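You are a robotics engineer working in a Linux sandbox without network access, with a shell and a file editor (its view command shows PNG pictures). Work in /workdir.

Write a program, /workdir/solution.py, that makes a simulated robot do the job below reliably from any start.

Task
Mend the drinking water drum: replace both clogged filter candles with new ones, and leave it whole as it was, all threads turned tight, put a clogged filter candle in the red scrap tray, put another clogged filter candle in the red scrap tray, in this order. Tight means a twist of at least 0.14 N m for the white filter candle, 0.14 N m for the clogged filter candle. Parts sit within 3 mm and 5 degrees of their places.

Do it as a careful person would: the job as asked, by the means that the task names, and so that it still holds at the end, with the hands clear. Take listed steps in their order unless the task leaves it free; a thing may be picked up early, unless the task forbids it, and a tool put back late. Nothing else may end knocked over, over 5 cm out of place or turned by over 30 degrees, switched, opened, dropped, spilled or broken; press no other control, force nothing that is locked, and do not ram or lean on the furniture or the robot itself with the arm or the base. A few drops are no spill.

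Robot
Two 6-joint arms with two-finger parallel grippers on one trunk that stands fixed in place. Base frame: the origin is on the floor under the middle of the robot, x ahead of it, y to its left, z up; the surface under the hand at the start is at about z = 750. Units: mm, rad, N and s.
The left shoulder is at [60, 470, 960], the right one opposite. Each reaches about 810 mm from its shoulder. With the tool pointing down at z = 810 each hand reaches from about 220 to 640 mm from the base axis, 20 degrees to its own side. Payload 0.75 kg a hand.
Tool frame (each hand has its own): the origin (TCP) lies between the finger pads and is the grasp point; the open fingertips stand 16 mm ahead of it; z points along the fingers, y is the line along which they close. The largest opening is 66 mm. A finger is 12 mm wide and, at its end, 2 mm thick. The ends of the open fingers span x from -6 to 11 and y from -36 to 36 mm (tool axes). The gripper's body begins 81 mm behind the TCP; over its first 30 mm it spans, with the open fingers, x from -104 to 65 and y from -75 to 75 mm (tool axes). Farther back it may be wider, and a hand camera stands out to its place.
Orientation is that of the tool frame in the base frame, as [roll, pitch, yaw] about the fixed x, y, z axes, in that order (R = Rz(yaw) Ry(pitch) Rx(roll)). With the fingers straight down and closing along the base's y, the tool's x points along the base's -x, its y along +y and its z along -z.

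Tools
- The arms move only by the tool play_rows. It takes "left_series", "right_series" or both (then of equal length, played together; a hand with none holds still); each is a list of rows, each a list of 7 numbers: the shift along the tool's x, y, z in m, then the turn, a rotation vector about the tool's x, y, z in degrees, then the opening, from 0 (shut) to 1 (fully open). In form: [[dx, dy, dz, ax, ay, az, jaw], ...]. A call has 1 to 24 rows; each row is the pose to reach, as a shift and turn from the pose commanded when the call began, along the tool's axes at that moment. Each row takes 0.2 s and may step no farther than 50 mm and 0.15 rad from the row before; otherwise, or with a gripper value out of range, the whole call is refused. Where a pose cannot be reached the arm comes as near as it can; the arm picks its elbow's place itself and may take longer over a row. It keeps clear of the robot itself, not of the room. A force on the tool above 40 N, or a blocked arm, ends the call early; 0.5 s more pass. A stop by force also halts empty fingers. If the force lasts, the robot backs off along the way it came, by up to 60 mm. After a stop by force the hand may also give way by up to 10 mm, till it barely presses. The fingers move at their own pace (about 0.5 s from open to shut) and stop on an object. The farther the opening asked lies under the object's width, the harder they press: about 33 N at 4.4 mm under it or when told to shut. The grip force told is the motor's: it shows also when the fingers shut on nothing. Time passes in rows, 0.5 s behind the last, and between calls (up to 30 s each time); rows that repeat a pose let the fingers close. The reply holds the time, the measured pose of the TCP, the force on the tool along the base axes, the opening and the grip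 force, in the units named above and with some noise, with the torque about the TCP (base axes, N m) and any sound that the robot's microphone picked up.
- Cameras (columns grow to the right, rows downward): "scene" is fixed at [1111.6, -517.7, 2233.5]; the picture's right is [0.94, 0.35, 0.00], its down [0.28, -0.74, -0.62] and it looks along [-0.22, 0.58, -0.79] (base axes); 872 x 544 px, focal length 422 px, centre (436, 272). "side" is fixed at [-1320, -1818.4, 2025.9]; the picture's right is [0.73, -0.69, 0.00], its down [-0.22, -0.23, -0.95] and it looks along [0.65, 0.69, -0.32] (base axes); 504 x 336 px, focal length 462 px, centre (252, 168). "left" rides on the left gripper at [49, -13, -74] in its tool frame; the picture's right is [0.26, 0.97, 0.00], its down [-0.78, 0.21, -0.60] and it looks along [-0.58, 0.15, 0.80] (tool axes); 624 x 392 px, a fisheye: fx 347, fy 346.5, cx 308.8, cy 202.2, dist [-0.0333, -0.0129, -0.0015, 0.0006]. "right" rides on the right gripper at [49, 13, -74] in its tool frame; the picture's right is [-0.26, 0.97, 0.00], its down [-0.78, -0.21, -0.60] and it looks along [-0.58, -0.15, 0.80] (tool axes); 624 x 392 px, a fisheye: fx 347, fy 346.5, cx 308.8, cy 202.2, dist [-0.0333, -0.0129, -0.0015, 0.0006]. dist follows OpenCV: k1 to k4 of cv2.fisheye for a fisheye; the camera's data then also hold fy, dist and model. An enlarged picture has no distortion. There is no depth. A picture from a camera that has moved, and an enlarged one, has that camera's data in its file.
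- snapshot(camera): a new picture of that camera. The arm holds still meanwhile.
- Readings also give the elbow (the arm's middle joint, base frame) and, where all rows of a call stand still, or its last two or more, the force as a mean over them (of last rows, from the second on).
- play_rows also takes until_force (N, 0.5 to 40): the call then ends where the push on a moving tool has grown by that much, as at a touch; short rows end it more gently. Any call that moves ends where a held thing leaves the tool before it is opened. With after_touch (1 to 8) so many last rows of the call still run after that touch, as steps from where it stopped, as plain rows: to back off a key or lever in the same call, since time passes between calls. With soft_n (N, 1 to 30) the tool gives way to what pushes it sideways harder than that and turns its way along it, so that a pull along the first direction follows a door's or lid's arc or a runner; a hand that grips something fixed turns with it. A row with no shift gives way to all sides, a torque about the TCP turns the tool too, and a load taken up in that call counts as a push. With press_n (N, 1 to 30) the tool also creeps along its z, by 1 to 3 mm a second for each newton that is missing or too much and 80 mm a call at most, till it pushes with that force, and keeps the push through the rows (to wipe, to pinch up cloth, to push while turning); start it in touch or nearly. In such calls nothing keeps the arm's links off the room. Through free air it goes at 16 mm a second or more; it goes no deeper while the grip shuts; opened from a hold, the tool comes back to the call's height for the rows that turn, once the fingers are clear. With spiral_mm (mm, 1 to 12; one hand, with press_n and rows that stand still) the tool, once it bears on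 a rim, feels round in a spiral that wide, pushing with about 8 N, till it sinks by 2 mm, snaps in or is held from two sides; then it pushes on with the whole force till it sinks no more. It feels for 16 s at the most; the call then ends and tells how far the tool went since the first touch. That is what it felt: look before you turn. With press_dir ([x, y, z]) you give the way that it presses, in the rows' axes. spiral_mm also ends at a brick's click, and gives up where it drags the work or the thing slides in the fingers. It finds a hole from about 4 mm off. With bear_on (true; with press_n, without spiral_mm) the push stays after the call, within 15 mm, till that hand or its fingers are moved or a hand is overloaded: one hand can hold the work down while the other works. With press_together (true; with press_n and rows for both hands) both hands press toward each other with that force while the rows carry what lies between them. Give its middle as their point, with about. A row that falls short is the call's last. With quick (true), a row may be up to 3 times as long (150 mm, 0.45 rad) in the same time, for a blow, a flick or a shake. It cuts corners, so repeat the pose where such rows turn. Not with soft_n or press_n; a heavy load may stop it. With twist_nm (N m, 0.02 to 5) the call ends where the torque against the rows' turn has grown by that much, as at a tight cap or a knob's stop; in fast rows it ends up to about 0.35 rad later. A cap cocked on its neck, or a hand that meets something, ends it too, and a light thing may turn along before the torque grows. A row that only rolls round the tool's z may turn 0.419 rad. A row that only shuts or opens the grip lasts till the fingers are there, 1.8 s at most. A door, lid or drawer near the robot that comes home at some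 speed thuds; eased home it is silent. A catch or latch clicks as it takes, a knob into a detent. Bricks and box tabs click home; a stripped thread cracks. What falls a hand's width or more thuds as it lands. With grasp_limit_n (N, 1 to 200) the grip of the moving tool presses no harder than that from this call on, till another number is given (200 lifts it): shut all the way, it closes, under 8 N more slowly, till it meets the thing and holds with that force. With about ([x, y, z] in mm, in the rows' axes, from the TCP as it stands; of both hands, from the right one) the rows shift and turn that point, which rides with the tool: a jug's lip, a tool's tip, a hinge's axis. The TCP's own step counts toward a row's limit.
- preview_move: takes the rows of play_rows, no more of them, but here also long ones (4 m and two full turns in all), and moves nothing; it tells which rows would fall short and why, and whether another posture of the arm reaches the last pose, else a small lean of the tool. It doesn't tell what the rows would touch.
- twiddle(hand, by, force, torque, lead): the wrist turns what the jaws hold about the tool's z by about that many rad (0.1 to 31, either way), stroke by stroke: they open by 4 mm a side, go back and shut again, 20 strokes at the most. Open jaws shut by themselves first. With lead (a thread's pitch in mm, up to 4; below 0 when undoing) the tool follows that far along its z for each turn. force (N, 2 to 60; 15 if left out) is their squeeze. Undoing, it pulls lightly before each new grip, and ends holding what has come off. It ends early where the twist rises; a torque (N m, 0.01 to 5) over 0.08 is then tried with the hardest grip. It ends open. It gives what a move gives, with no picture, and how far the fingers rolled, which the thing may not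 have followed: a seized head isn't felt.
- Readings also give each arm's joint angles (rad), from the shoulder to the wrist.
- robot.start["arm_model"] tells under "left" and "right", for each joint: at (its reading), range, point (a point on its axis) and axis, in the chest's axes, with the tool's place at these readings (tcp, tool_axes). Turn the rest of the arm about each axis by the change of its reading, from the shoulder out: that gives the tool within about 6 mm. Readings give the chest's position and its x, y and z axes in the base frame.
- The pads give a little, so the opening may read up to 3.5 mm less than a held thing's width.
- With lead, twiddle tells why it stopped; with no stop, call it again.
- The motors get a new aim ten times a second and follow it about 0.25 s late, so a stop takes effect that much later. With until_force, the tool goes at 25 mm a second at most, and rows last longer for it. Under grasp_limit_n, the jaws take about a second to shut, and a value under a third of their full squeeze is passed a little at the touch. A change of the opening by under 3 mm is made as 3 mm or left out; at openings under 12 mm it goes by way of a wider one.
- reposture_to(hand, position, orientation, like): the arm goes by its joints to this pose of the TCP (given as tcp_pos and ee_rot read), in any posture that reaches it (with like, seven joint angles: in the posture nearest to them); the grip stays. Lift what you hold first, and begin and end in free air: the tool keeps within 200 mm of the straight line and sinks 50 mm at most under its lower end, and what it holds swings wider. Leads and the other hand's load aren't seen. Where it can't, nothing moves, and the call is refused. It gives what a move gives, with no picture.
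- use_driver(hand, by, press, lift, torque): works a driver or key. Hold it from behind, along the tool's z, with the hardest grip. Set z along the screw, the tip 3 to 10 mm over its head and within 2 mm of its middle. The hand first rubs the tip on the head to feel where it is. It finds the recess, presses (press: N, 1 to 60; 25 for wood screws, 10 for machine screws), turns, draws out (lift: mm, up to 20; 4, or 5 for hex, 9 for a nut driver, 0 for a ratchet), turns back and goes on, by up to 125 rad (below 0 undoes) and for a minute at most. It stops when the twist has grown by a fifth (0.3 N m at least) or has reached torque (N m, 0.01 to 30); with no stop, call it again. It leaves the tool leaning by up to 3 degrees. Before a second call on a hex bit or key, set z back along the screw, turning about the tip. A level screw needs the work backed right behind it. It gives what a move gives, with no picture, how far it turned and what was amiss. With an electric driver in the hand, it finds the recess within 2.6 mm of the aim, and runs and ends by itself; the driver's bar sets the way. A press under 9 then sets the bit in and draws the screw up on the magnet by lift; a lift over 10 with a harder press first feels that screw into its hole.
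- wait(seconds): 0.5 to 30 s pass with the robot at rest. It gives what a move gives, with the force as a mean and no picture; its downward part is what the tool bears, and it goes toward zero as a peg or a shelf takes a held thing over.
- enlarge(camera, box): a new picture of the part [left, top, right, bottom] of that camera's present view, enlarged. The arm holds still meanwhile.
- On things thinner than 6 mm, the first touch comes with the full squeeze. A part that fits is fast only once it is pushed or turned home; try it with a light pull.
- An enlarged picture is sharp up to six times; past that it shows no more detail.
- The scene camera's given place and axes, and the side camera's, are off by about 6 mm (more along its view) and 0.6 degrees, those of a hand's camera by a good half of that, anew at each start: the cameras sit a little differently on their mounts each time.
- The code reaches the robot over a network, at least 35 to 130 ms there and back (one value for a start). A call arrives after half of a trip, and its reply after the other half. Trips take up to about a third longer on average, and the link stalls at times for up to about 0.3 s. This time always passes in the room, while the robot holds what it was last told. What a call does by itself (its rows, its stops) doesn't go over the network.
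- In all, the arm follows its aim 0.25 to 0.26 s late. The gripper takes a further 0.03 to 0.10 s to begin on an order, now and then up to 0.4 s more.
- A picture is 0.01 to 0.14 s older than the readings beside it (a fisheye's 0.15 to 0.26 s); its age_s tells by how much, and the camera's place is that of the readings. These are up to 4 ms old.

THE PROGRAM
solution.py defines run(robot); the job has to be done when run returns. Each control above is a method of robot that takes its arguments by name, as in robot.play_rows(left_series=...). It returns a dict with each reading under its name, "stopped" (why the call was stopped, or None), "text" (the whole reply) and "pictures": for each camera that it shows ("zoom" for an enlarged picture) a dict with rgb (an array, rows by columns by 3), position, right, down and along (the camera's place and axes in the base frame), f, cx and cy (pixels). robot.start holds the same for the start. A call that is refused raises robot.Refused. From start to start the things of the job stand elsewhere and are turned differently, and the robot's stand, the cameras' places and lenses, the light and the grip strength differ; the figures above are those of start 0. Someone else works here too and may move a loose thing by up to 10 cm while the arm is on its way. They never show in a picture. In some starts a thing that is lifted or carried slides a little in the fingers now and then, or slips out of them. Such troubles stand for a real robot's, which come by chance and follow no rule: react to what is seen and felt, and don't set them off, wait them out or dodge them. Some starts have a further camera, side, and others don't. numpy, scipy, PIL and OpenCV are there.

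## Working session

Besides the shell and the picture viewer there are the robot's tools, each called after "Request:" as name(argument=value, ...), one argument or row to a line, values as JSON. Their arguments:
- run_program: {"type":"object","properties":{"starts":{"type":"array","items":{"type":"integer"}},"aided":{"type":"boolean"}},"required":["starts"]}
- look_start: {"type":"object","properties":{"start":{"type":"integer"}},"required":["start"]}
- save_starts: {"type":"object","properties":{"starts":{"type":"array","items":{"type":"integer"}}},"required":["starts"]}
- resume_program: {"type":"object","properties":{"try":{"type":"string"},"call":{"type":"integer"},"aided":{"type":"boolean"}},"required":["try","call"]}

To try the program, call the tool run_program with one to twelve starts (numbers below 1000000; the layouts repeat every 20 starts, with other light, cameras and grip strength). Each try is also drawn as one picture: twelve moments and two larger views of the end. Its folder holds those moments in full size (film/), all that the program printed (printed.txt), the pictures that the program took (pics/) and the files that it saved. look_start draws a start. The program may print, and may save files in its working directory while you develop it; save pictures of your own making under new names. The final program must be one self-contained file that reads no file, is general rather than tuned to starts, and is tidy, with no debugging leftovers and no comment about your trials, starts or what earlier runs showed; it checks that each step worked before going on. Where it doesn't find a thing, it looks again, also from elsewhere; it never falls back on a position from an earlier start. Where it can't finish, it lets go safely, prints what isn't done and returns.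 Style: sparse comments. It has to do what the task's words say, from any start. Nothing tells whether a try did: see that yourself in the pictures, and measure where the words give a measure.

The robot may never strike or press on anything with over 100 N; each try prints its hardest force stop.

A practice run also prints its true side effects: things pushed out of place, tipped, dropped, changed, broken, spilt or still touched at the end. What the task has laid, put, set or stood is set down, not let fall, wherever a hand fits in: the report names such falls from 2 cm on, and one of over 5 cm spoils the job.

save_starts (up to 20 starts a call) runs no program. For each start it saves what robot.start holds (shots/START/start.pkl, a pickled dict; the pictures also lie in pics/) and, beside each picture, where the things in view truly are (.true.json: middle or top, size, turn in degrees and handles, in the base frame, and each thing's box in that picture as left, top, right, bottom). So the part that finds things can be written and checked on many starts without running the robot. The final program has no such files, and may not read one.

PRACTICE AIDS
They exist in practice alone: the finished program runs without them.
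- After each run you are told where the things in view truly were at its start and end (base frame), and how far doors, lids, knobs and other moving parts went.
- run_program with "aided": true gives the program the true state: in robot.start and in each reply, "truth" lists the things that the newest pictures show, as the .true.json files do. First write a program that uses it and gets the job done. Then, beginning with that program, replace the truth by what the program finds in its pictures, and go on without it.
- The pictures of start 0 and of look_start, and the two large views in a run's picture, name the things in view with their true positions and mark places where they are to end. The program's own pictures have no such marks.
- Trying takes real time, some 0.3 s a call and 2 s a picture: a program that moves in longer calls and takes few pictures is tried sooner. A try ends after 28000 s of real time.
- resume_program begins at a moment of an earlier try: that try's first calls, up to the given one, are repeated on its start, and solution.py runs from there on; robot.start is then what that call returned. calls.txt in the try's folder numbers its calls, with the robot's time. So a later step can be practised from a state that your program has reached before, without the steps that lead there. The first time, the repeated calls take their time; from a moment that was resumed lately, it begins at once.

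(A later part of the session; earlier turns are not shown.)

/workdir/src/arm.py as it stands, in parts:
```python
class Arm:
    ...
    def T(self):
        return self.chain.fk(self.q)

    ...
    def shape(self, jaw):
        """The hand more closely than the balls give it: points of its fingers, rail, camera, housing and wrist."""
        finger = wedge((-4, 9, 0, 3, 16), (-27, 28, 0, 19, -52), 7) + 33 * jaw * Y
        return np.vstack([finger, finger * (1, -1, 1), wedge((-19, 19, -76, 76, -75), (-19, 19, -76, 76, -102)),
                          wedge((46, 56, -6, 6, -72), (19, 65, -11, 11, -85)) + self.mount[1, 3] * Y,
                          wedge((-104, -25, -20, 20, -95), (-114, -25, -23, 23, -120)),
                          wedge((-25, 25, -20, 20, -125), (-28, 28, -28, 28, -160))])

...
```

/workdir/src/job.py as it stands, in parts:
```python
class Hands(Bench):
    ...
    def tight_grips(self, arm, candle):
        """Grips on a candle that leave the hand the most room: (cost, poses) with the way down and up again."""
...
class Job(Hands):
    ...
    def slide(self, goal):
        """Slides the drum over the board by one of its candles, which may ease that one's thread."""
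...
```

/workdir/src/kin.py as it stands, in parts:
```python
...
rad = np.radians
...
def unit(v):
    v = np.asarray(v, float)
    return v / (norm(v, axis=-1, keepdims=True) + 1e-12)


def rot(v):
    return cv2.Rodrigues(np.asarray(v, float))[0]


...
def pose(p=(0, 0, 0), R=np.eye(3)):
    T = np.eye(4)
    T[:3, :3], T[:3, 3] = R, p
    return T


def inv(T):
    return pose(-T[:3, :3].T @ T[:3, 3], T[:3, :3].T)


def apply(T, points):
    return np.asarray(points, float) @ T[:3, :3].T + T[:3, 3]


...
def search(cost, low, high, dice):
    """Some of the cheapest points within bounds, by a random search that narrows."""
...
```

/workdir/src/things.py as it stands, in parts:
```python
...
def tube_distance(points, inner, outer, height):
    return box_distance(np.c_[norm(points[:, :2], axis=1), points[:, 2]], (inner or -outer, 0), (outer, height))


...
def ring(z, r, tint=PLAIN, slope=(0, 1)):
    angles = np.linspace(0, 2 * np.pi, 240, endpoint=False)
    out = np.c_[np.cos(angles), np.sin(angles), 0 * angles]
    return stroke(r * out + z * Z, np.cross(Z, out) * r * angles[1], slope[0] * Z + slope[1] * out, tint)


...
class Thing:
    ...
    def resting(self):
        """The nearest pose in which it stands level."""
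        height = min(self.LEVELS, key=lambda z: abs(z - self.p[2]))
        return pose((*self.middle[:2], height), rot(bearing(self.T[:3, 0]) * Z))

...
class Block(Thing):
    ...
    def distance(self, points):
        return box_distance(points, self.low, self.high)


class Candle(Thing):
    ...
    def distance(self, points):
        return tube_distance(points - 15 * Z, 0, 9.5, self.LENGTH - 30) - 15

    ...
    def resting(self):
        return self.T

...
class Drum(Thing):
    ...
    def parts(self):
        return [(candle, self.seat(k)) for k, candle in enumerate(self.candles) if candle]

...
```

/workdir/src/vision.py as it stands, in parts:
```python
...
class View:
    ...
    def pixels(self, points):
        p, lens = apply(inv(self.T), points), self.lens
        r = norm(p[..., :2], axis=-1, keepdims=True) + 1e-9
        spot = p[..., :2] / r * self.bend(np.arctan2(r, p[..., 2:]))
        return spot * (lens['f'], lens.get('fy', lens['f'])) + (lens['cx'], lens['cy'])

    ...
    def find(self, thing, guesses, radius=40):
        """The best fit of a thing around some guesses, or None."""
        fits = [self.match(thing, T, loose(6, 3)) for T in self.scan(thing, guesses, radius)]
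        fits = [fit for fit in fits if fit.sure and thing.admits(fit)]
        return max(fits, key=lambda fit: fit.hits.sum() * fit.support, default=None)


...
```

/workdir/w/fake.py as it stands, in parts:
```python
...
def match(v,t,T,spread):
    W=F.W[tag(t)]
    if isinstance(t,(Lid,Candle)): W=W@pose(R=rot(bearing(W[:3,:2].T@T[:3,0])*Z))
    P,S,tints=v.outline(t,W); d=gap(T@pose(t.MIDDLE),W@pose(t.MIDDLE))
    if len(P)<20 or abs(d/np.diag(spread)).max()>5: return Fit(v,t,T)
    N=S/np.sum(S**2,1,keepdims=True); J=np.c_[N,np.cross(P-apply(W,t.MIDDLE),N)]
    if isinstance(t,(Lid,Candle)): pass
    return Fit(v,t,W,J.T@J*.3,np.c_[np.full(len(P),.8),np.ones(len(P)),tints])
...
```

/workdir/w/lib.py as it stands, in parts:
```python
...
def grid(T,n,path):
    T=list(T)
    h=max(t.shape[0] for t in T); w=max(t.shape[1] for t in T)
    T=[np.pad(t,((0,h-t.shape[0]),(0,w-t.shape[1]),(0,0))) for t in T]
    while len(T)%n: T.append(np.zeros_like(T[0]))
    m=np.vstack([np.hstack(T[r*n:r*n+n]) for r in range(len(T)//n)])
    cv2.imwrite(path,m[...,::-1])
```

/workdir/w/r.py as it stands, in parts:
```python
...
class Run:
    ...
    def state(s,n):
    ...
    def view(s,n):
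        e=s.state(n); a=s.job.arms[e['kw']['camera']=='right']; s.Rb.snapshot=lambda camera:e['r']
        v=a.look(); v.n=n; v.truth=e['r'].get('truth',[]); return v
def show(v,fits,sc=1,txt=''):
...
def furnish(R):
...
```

```bash
cd /workdir/w && cat > t92.py <<'E'
from r import *
R=Run('028_start121'); J=furnish(R); T=[]
ns=[e['n'] for e in R.LOG if e['name']=='snapshot' and e['kw']['camera']=='right' and e['n']>=183 and e['arms']['right']['held']]
print(ns)
for n in ns[:2]+ns[3::3]:
    v=R.view(n); a=J.right; c=a.held; t0=time.time()
    G=[a.T@pose((x,0,0))@inv(pose(d*Z,rot(rad(s)*Y)))@pose() for d in range(10,115,8) for s in range(0,130,8) for x in (0,)]
    G=[a.T@inv(pose((x,0,d),rot(rad(s)*Y))) for d in range(10,115,8) for s in range(-8,130,8) for x in (-12,0,12)]
    f=v.find(c,G,0)
    if f:
        g=inv(inv(a.T)@f.T); z=g[:3,2]; toward=unit(z[:2])
        print(n,len(G),round(time.time()-t0,1),'sup',round(f.support,2),'depth',g[2,3].round(1),'slant',np.degrees(np.arccos(z[2])).round(1),'off',(g[:2,3]@toward).round(1),'tilt from vertical',np.degrees(np.arccos(-f.T[2,2])).round(1),'w',a.width, 'grav in tool',(-a.T[2,:3]).round(2),'axis in tool',(a.T[:3,:3].T@f.T[:3,2]).round(2))
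    else: print(n,None)
    T.append(show(v,[f] if f else []))
grid(T[:6],3,'o.png')
E
python3 t92.py;  sed -n 385,446p ../runs/028_start121/log.txt | cut -c1-190
```

```text
[183, 187, 193, 197, 201, 206, 210, 214, 218, 222, 226, 231, 235, 239, 244, 249, 273, 275]
183 756 9.7 sup 0.86 depth 12.4 slant 59.4 off 0.2 tilt from vertical 0.5 w 44.0 grav in tool [-0.86 -0.01  0.5 ] axis in tool [-0.86 -0.01  0.51]
187 756 6.8 sup 0.88 depth 15.1 slant 93.1 off -2.3 tilt from vertical 62.8 w 43.7 grav in tool [-0.51  0.01  0.86] axis in tool [-1.   -0.06 -0.05]
197 756 8.8 sup 0.89 depth 14.8 slant 91.6 off -2.5 tilt from vertical 61.9 w 43.7 grav in tool [-0.5   0.    0.87] axis in tool [-1.   -0.06 -0.03]
210 756 6.9 sup 0.82 depth 14.2 slant 89.8 off -3.0 tilt from vertical 75.3 w 43.7 grav in tool [-0.25 -0.01  0.97] axis in tool [-1.   -0.06  0.  ]
222 756 8.6 sup 0.83 depth 14.2 slant 86.8 off -1.6 tilt from vertical 56.8 w 43.7 grav in tool [-0.5  -0.    0.87] axis in tool [-1.   -0.06  0.06]
235 756 7.4 sup 0.88 depth 14.0 slant 84.9 off -1.5 tilt from vertical 55.3 w 43.7 grav in tool [-0.49  0.01  0.87] axis in tool [-0.99 -0.06  0.09]
249 756 8.1 sup 0.75 depth 14.0 slant 82.1 off -0.8 tilt from vertical 111.9 w 43.7 grav in tool [ 0.5  -0.    0.87] axis in tool [-0.99 -0.06  0.14]
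== lay_aside ['new0'] try 0 t631.7
#244 SNAP r lay_aside.lay
     track new0 0.18/162 [ 351.3 -137.1  871.7] tilt 34.6 moved [-0.7 -3.8 -5.6] UNSURE
     find new0 None
#245 t646.6 park.go l 24 [330.2, 384.6, 1280.6] q [ 0.28 -0.47  1.39  0.03  1.54 -0.04] F [7.3, -4.5, 11.8] tw 0.01 w 65.7
#246 t647.4 park.go l 1 [330.1, 384.7, 1280.4] q [ 0.28 -0.47  1.39  0.03  1.54 -0.04] F [8.9, -2.7, 10.7] tw 0.04 w 65.7
     plan [ 0.87  0.41  1.76 -0.61  0.7   1.25] [ 397. -144.  845.] [ 0.5   0.02 -0.87]
#247 t653.5 lay.go r 21 [432.7, -138.0, 922.8] q [ 0.87  0.29  1.77 -0.58  0.68  1.24] F [11.1, 12.2, -4.8] tw 0.05 w 43.7
#248 t655.1 lay.go r 5 [432.7, -145.7, 865.3] q [ 0.86  0.41  1.77 -0.59  0.67  1.27] F [-8.4, -9.9, 0.9] tw 0.04 w 43.7
#249 SNAP r lay_aside.lay
     track new0 0.15/147 [ 424.1 -146.4  867.8] tilt 86.6 moved [ 0.2 -1.  -0.6] UNSURE
     find new0 None
#250 t663.6 lower.move r 6 [430.2, -145.0, 796.0] q [ 0.86  0.56  1.81 -0.76  0.54  1.49] F [2.8, 2.3, 4.9] tw 0.05 w 43.7
#251 t665.4 lower.move r 6 [429.5, -144.4, 777.2] q [ 0.87  0.6   1.8  -0.8   0.52  1.53] F [-6.2, -10.1, 6.1] tw 0.04 w 43.7
#252 t666.4 release.press r 2 [429.9, -143.2, 777.5] q [ 0.87  0.6   1.8  -0.81  0.51  1.53] F [-1.8, -3.6, -1.4] tw 0.09 w 43.7
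#253 t667.5 release.grip r 2 [430.0, -142.1, 777.9] q [ 0.87  0.6   1.8  -0.81  0.51  1.53] F [1.4, 1.1, -3.2] tw 0.04 w 51.5
#254 t668.5 release.grip r 2 [430.3, -141.7, 778.1] q [ 0.87  0.6   1.8  -0.81  0.51  1.53] F [2.2, 3.1, -1.8] tw 0.05 w 51.5
#255 t669.7 release.grip r 2 [429.8, -141.7, 777.7] q [ 0.87  0.6   1.8  -0.8   0.51  1.52] F [-2.2, -2.1, -2.3] tw -0.05 w 65.7
#256 t671.9 release.move r 8 [395.6, -141.6, 840.8] q [ 0.93  0.4   1.89 -0.69  0.61  1.44] F [8.7, 10.3, -7.2] tw -0.05 w 65.7
#257 SNAP r lay.see
     track new0 0.11/118 [ 429.  -125.7  778.1] tilt 82.3 moved [ 6.2 18.7 -6.4] UNSURE
!! TROUBLE the new candle was not seen at its place ['lay_aside', 'lay', 'see']
== lay_aside ['new0'] try 1 t671.9
     plan [ 0.73  0.16  1.52  0.    1.46 -0.26] [ 361. -198. 1016.] [ 0.  0. -1.]
#258 t678.1 look_at.go r 21 [360.4, -196.0, 1012.5] q [ 0.72  0.16  1.53  0.03  1.45 -0.27] F [0.0, 0.1, -7.9] tw 0.01 w 65.7
#259 SNAP r seek.look_at
     find new0 0.80/69 [ 490.3 -123.5  785.2] tilt 89.7
     track new0 0.81/69 [ 490.1 -123.7  785.6] tilt 89.9 moved [-0.2 -0.2  0.5] 
     track drum 0.83/72 [429.1 146.9 839. ] tilt 0.3 yaw 87.6 moved [2.2 1.4 1. ] 
     gauge [252.8  -1.1]
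     plan [ 0.77  0.61  1.4  -0.27  0.92  0.88] [ 499. -123.  846.] [ 0.31  0.01 -0.95]
#260 t683.6 close_on.go r 15 [474.2, -124.9, 853.0] q [ 0.77  0.61  1.41 -0.25  0.9   0.91] F [-6.8, -7.5, 2.9] tw 0.02 w 65.7
#261 SNAP r close_on.see
     track new0 0.87/121 [ 490.  -121.7  783.3] tilt 88.4 moved [-0.1  1.9 -2.4] 
#262 t685.2 close_on.move r 4 [482.0, -127.7, 818.3] q [ 0.76  0.67  1.42 -0.29  0.82  0.94] F [-6.4, -5.0, 3.9] tw 0.05 w 65.7
#263 t686.1 close_on.move r 2 [483.0, -121.8, 821.9] q [ 0.77  0.67  1.41 -0.3   0.81  0.95] F [-1.4, -2.2, -7.1] tw 0.03 w 65.7
#264 SNAP r close_on.see
     track new0 0.87/148 [ 489.5 -121.8  783.7] tilt 87.9 moved [-0.5 -0.1  0.4] 
#265 t688.0 close_on.move r 6 [496.9, -122.2, 782.5] q [ 0.74  0.77  1.38 -0.3   0.74  0.95] F [-12.9, -11.2, 5.6] tw 0.08 w 65.7
#266 t689.0 close_on.move r 2 [499.8, -123.4, 782.3] q [ 0.74  0.78  1.37 -0.32  0.75  0.96] F [-6.5, -5.0, 4.0] tw 0.05 w 65.7
#267 t690.0 close_on.move r 2 [499.2, -122.3, 781.8] q [ 0.74  0.78  1.37 -0.31  0.74  0.93] F [2.6, 2.2, 4.1] tw -0.03 w 65.7
#268 t690.9 close_on.move r 2 [496.0, -122.1, 779.6] q [ 0.74  0.78  1.37 -0.29  0.74  0.92] F [2.8, 3.0, 3.5] tw -0.01 w 65.7
#269 t691.9 close_on.move r 2 [497.8, -125.2, 780.2] q [ 0.74  0.78  1.37 -0.31  0.75  0.94] F [3.5, 4.8, -6.4] tw -0.04 w 65.7
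#270 t692.9 close_on.move r 2 [499.0, -124.1, 781.8] q [ 0.74  0.78  1.37 -0.31  0.75  0.96] F [-1.8, -2.8, -6.4] tw 0.06 w 65.7
#271 t694.0 close_on.grip r 2 [498.8, -122.6, 782.7] q [ 0.74  0.78  1.37 -0.32  0.75  0.96] F [2.8, 3.3, -0.6] tw -0.0 w 43.7
#272 t696.0 pick_up.move r 7 [496.7, -122.1, 835.9] q [ 0.75  0.68  1.33 -0.27  0.88  0.88] F [-0.1, -1.4, -10.5] tw -0.01 w 43.7
#273 SNAP r lay_aside.lay
     track new0 0.90/139 [ 486.8 -122.3  838.9] tilt 88.3 moved [-1.6 -0.1  0.6] 
     plan [ 0.73  0.42  1.67 -0.01  0.73  0.  ] [ 414. -149.  851.] [ 0.23  0.21 -0.95]
#274 t700.5 lay.go r 12 [431.1, -135.5, 872.4] q [0.73 0.41 1.68 0.01 0.72 0.  ] F [13.1, 12.6, -4.8] tw -0.05 w 43.7
#275 SNAP r lay_aside.lay
     track new0 0.88/139 [ 421.7 -142.1  874.1] tilt 89.6 moved [-0.1 -0.  -0. ] 
#276 t702.6 lower.move r 7 [431.2, -137.0, 795.6] q [0.73 0.56 1.73 0.02 0.53 0.04] F [2.6, 2.1, 4.4] tw -0.05 w 43.7
#277 t704.4 lower.move r 6 [431.5, -136.6, 783.8] q [ 0.73  0.59  1.73  0.    0.5  -0.  ] F [-3.7, -6.1, 10.7] tw 0.05 w 43.7
#278 t705.3 release.press r 2 [430.6, -134.8, 783.8] q [ 0.73  0.59  1.73  0.01  0.5  -0.01] F [-5.1, -4.6, -4.3] tw -0.06 w 43.7
#279 t706.3 release.grip r 2 [430.5, -134.3, 784.1] q [ 0.74  0.59  1.73 -0.01  0.5  -0.  ] F [-3.5, -4.3, -4.1] tw -0.01 w 51.5
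#280 t707.3 release.grip r 2 [430.5, -134.0, 784.4] q [ 0.74  0.59  1.73 -0.    0.5  -0.  ] F [-3.9, -3.2, -4.1] tw -0.04 w 51.5
#281 t708.2 release.grip r 2 [430.6, -133.7, 784.7] q [ 0.74  0.58  1.73 -0.    0.5  -0.  ] F [-1.6, -1.9, -2.1] tw -0.09 w 65.7
#282 t710.4 release.move r 8 [412.9, -142.4, 855.6] q [ 0.74  0.39  1.79  0.01  0.62 -0.02] F [11.9, 10.5, -6.0] tw 0.01 w 65.7
#283 SNAP r lay.see
     track new0 0.87/118 [ 423.2 -142.6  784. ] tilt 88.1 moved [ 1.2 -0.2 -0.1] 
== clear [] try 0 t710.4
```

View /workdir/w/o.png

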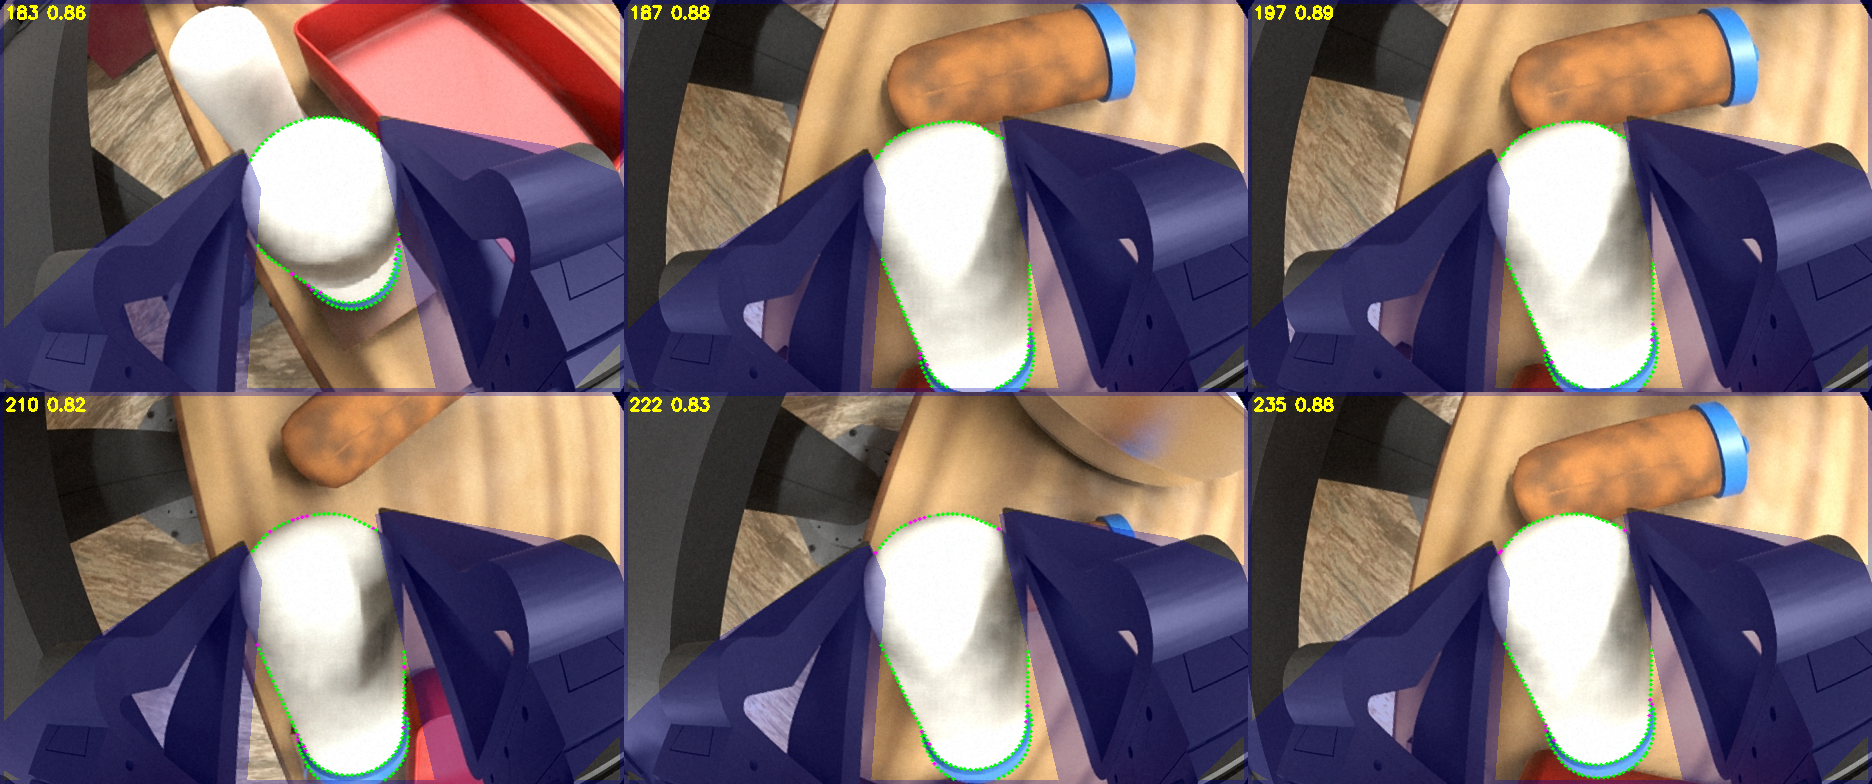

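```bash
cd /workdir/w
cat > t93.py <<'E'
from r import *
R=Run('028_start119'); J=furnish(R); R.state(391); a=J.left; c=J.clogged[1]; d=J.drum; J.failures=0
hand=a.shape(0.87)
def rooms(poses):
    out=[]
    for T in (poses[1],poses[2],poses[3]):
        P=apply(inv(d.T)@T,hand); out.append((tube_distance(P,d.BORE,400,d.HEIGHT).min().round(1), np.min([99]+[cc.distance(apply(inv(S),P)).min() for cc,S in d.parts()]).round(1)))
    return out
for alone in (0,1):
    if alone: d.candles=[None,None]
    t0=time.time(); o=sorted(J.tight_grips(a,c),key=lambda o:o[0]); print('alone',alone,len(o),round(time.time()-t0,1))
    for cost,poses in o[::6]:
        g=inv(c.T)@poses[3]; print(round(cost,1),rooms(poses),'depth',g[2,3].round(),'z',poses[3][:3,2].round(2))
E
python3 t93.py
echo; cd ../runs; for r in 026 028; do grep -h -B1 "track .*UNSURE" ${r}_start*/log.txt | grep -o "SNAP . [a-z_.]*" | sort | uniq -c; done; for f in 026_start*/log.txt 028_start*/log.txt; do echo $f $(grep -c UNSURE $f); done
```

```text
alone 0 24 6.5
10.0 [(np.float64(8.1), np.float64(5.2)), (np.float64(-3.8), np.float64(5.3)), (np.float64(-1.7), np.float64(-4.1))] depth 94.0 z [ 0.18 -0.33 -0.93]
10.3 [(np.float64(1.2), np.float64(4.5)), (np.float64(-4.4), np.float64(4.6)), (np.float64(-1.8), np.float64(-5.1))] depth 81.0 z [ 0.2  -0.38 -0.9 ]
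10.8 [(np.float64(11.0), np.float64(4.9)), (np.float64(-5.6), np.float64(5.0)), (np.float64(-5.7), np.float64(-4.9))] depth 89.0 z [ 0.01 -0.3  -0.95]
11.0 [(np.float64(13.8), np.float64(4.1)), (np.float64(-3.8), np.float64(4.2)), (np.float64(-3.3), np.float64(-6.2))] depth 89.0 z [ 0.   -0.27 -0.96]
alone 1 24 3.6
0.2 [(np.float64(40.2), np.int64(99)), (np.float64(28.7), np.int64(99)), (np.float64(17.4), np.int64(99))] depth 65.0 z [ 0.29 -0.08 -0.95]
0.2 [(np.float64(39.0), np.int64(99)), (np.float64(22.6), np.int64(99)), (np.float64(10.6), np.int64(99))] depth 63.0 z [ 0.2  -0.07 -0.98]
0.4 [(np.float64(35.5), np.int64(99)), (np.float64(22.3), np.int64(99)), (np.float64(10.3), np.int64(99))] depth 62.0 z [ 0.16 -0.02 -0.99]
0.6 [(np.float64(39.6), np.int64(99)), (np.float64(23.2), np.int64(99)), (np.float64(10.7), np.int64(99))] depth 72.0 z [ 0.12 -0.03 -0.99]

      3 SNAP l close_on.see
      1 SNAP l fetch.passable
      1 SNAP l logged.fit
      4 SNAP r fetch.passable
      3 SNAP r hand_over.passable
      7 SNAP l close_on.see
      7 SNAP r fetch.passable
      7 SNAP r hand_over.passable
      1 SNAP r lay.see
      2 SNAP r lay_aside.lay
026_start100/log.txt 0
026_start101/log.txt 0
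026_start102/log.txt 0
026_start103/log.txt 0
026_start104/log.txt 9
026_start105/log.txt 1
026_start106/log.txt 0
026_start107/log.txt 0
026_start108/log.txt 0
026_start109/log.txt 0
026_start110/log.txt 1
026_start111/log.txt 2
028_start112/log.txt 0
028_start113/log.txt 0
028_start114/log.txt 0
028_start115/log.txt 0
028_start116/log.txt 0
028_start117/log.txt 0
028_start118/log.txt 0
028_start119/log.txt 0
028_start120/log.txt 0
028_start121/log.txt 24
028_start122/log.txt 0
028_start123/log.txt 0
```

```bash
cd /workdir/w && cat > t94.py <<'E'
from r import *
R=Run('028_start119'); T=[]
for n in (387,389,394,406,401,431):
    v=R.view(n); d=R.job.drum
    f=v.match(d,d.resting(),d.SPREAD); D=f.T if f.sure else d.resting()
    p=apply(D,(50,0,30)); u=v.pixels(p[None])[0]; s=6; h=40
    M=np.array([[s,0,-(u[0]-h)*s+ (s-1)/2],[0,s,-(u[1]-h)*s+(s-1)/2]])
    im=cv2.warpAffine(v.lens['rgb'],M,(2*h*s,2*h*s),flags=cv2.INTER_CUBIC)
    for z,r,c in ((39,6,(0,255,0)),(30,6,(255,0,0)),(30,14,(0,0,255))):
        for w in v.pixels(apply(D,ring(z,r)[::12,:3]+50*X)): cv2.circle(im,tuple(np.rint(M@[*w,1]).astype(int)),2,c,-1)
    cv2.putText(im,f'{n} {f.support:.2f}',(5,18),0,0.55,(255,0,255),2); T.append(im)
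grid(T,3,'o.png')
E
python3 t94.py; cat ../src/m12.py ../src/m13.py; grep -h "slide.move" ../runs/028_start*/log.txt | head -3 | cut -c1-120; grep -c "slide.move" ../runs/028_start*/log.txt
```

```text
_lay_aside=Job.lay_aside
_rng={}; DEV['most']=14
def _drop(s,candle,n):
    rng=_rng.setdefault('r',np.random.default_rng(int(abs(s.robot.start['left_tcp_pos'][0])*100)))
    arm=s.left; q,poses=s.way_in(0,inv(arm.hold),(155,52),np.linspace(-1,2.6,10)); s.go(arm,q)
    if n==0: T=shifted(poses[0],rng.uniform(3,15)*heading(rng.uniform(0,6.28)))
    else:
        for _ in range(200):
            a=bearing(s.drum.T[:3,0])+rng.choice([-1,1])*rng.uniform(0.5,1.5)
            tip=apply(s.drum.T@s.drum.seat(0),127*Z)+135*Z+rng.uniform(-12,12,3)*[1,1,0]
            Rm=rot(np.cross(Z,heading(a))*rng.uniform(.25,.5))@(poses[1]@arm.hold)[:3,:3]
            T=backed(pose(tip,Rm),127)@inv(arm.hold)
            if arm.chain.stretch(T)>8 and arm.line(T,25): break
        else: T=poses[0]
    arm.move(T,step=15,within=4); say('   DROP',n)
    arm.grip(0.87); arm.width=0; s.check_loads()
def lay_aside(s,candle):
    n=DEV.get('drops',0)
    if n<3:
        s.fetch(s.left,candle)
        if s.left.hold[2,2]<0.96: s.fetch(s.right,candle); s.fetch(s.left,candle)
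        DEV['drops']=n+1; s.failures=0; _drop(s,candle,n)
    _lay_aside(s,candle)
    s.see(s.right,candle); s.find_drum(); s.clear(); raise RuntimeError('test over')
Job.lay_aside=lay_aside
def _again(s,step,*a):
    for k in range(3):
        if _attempt0(s,step,*a): return True
    return False
_attempt0=Job.attempt; Job.attempt=_again
_fs=Job.find_sockets
def find_sockets(s):
    _fs(s)
    if int(abs(s.robot.start['left_tcp_pos'][1])*10)%2:
        say('   NEAR SOCKET'); F=pose(R=rot(np.pi*Z)); s.drum.T=s.drum.T@F; s.home=s.home@F
Job.find_sockets=find_sockets
_tg=Job.tight_grips
def tight_grips(s,arm,c):
    r=_tg(s,arm,c); say('     tight',arm.side,len(r),round(min([o[0] for o in r]+[99]),1)); return r
Job.tight_grips=tight_grips
DEV['most']=14
_rng={}
def rng(s): return _rng.setdefault('r',np.random.default_rng(int(abs(s.robot.start['left_tcp_pos'][0])*100)))
_pick=Job.pick_up
def pick_up(s,arm,c):
    if not (c.new and arm is s.right and c.T[2,2]<-0.99 and not DEV.get(tag(c))): return _pick(s,arm,c)
    DEV[tag(c)]=1; H=pose((7,0,-67),rot(-rng(s).uniform(.55,.75)*Y)); options=[]
    for spin in range(0,360,8):
        g=c.T@pose(R=rot(rad(spin)*Z))@inv(H); options.append((0,s.approach(g,110,80)+[shifted(g,60*Z)]))
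    c.GRIP=37; say('   SINK',tag(c))
    try: s.close_on(arm,c,*s.choose(arm,options,[c]))
    finally: del c.GRIP
    s.hold(arm,c); arm.move(shifted(arm.T,60*Z),step=10,within=15)
Job.pick_up=pick_up
_wi=Job.way_in
def way_in(s,k,grip,heights,rolls):
    q,poses=_wi(s,k,grip,heights,rolls)
    mode=int(abs(s.robot.start['left_tcp_pos'][1])*10)%4
    if s.left.held and s.left.held.new and len(rolls)>1 and mode==k and not DEV.get('dropped'):
        DEV['dropped']=1; arm=s.left; s.go(arm,q); r=rng(s)
        arm.move(shifted(poses[0],r.uniform(3,15)*heading(r.uniform(0,6.28))),step=15,within=4); say('   DROP')
        arm.grip(0.87); arm.width=0; s.failures=0; s.check_loads()
    return q,poses
Job.way_in=way_in
#478 t797.2 slide.move l 8 [526.5, 197.4, 888.5] q [ 0.55  0.73  1.03 -0.07  1.37 -0.09] F [-22.8, 15.9, -3.0] tw -0.02 
#479 t798.1 slide.move l 2 [527.9, 195.4, 888.2] q [ 0.56  0.73  1.03 -0.07  1.37 -0.07] F [-19.9, 15.2, -1.0] tw 0.13 w
#361 t649.0 slide.move l 8 [426.8, 99.3, 892.2] q [0.78 0.65 1.17 0.04 1.32 0.05] F [-17.4, 17.7, -0.4] tw -0.14 w 45.9
../runs/028_start112/log.txt:0
../runs/028_start113/log.txt:0
../runs/028_start114/log.txt:0
../runs/028_start115/log.txt:0
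../runs/028_start116/log.txt:0
../runs/028_start117/log.txt:0
../runs/028_start118/log.txt:0
../runs/028_start119/log.txt:0
../runs/028_start120/log.txt:0
../runs/028_start121/log.txt:0
../runs/028_start122/log.txt:2
../runs/028_start123/log.txt:2
```

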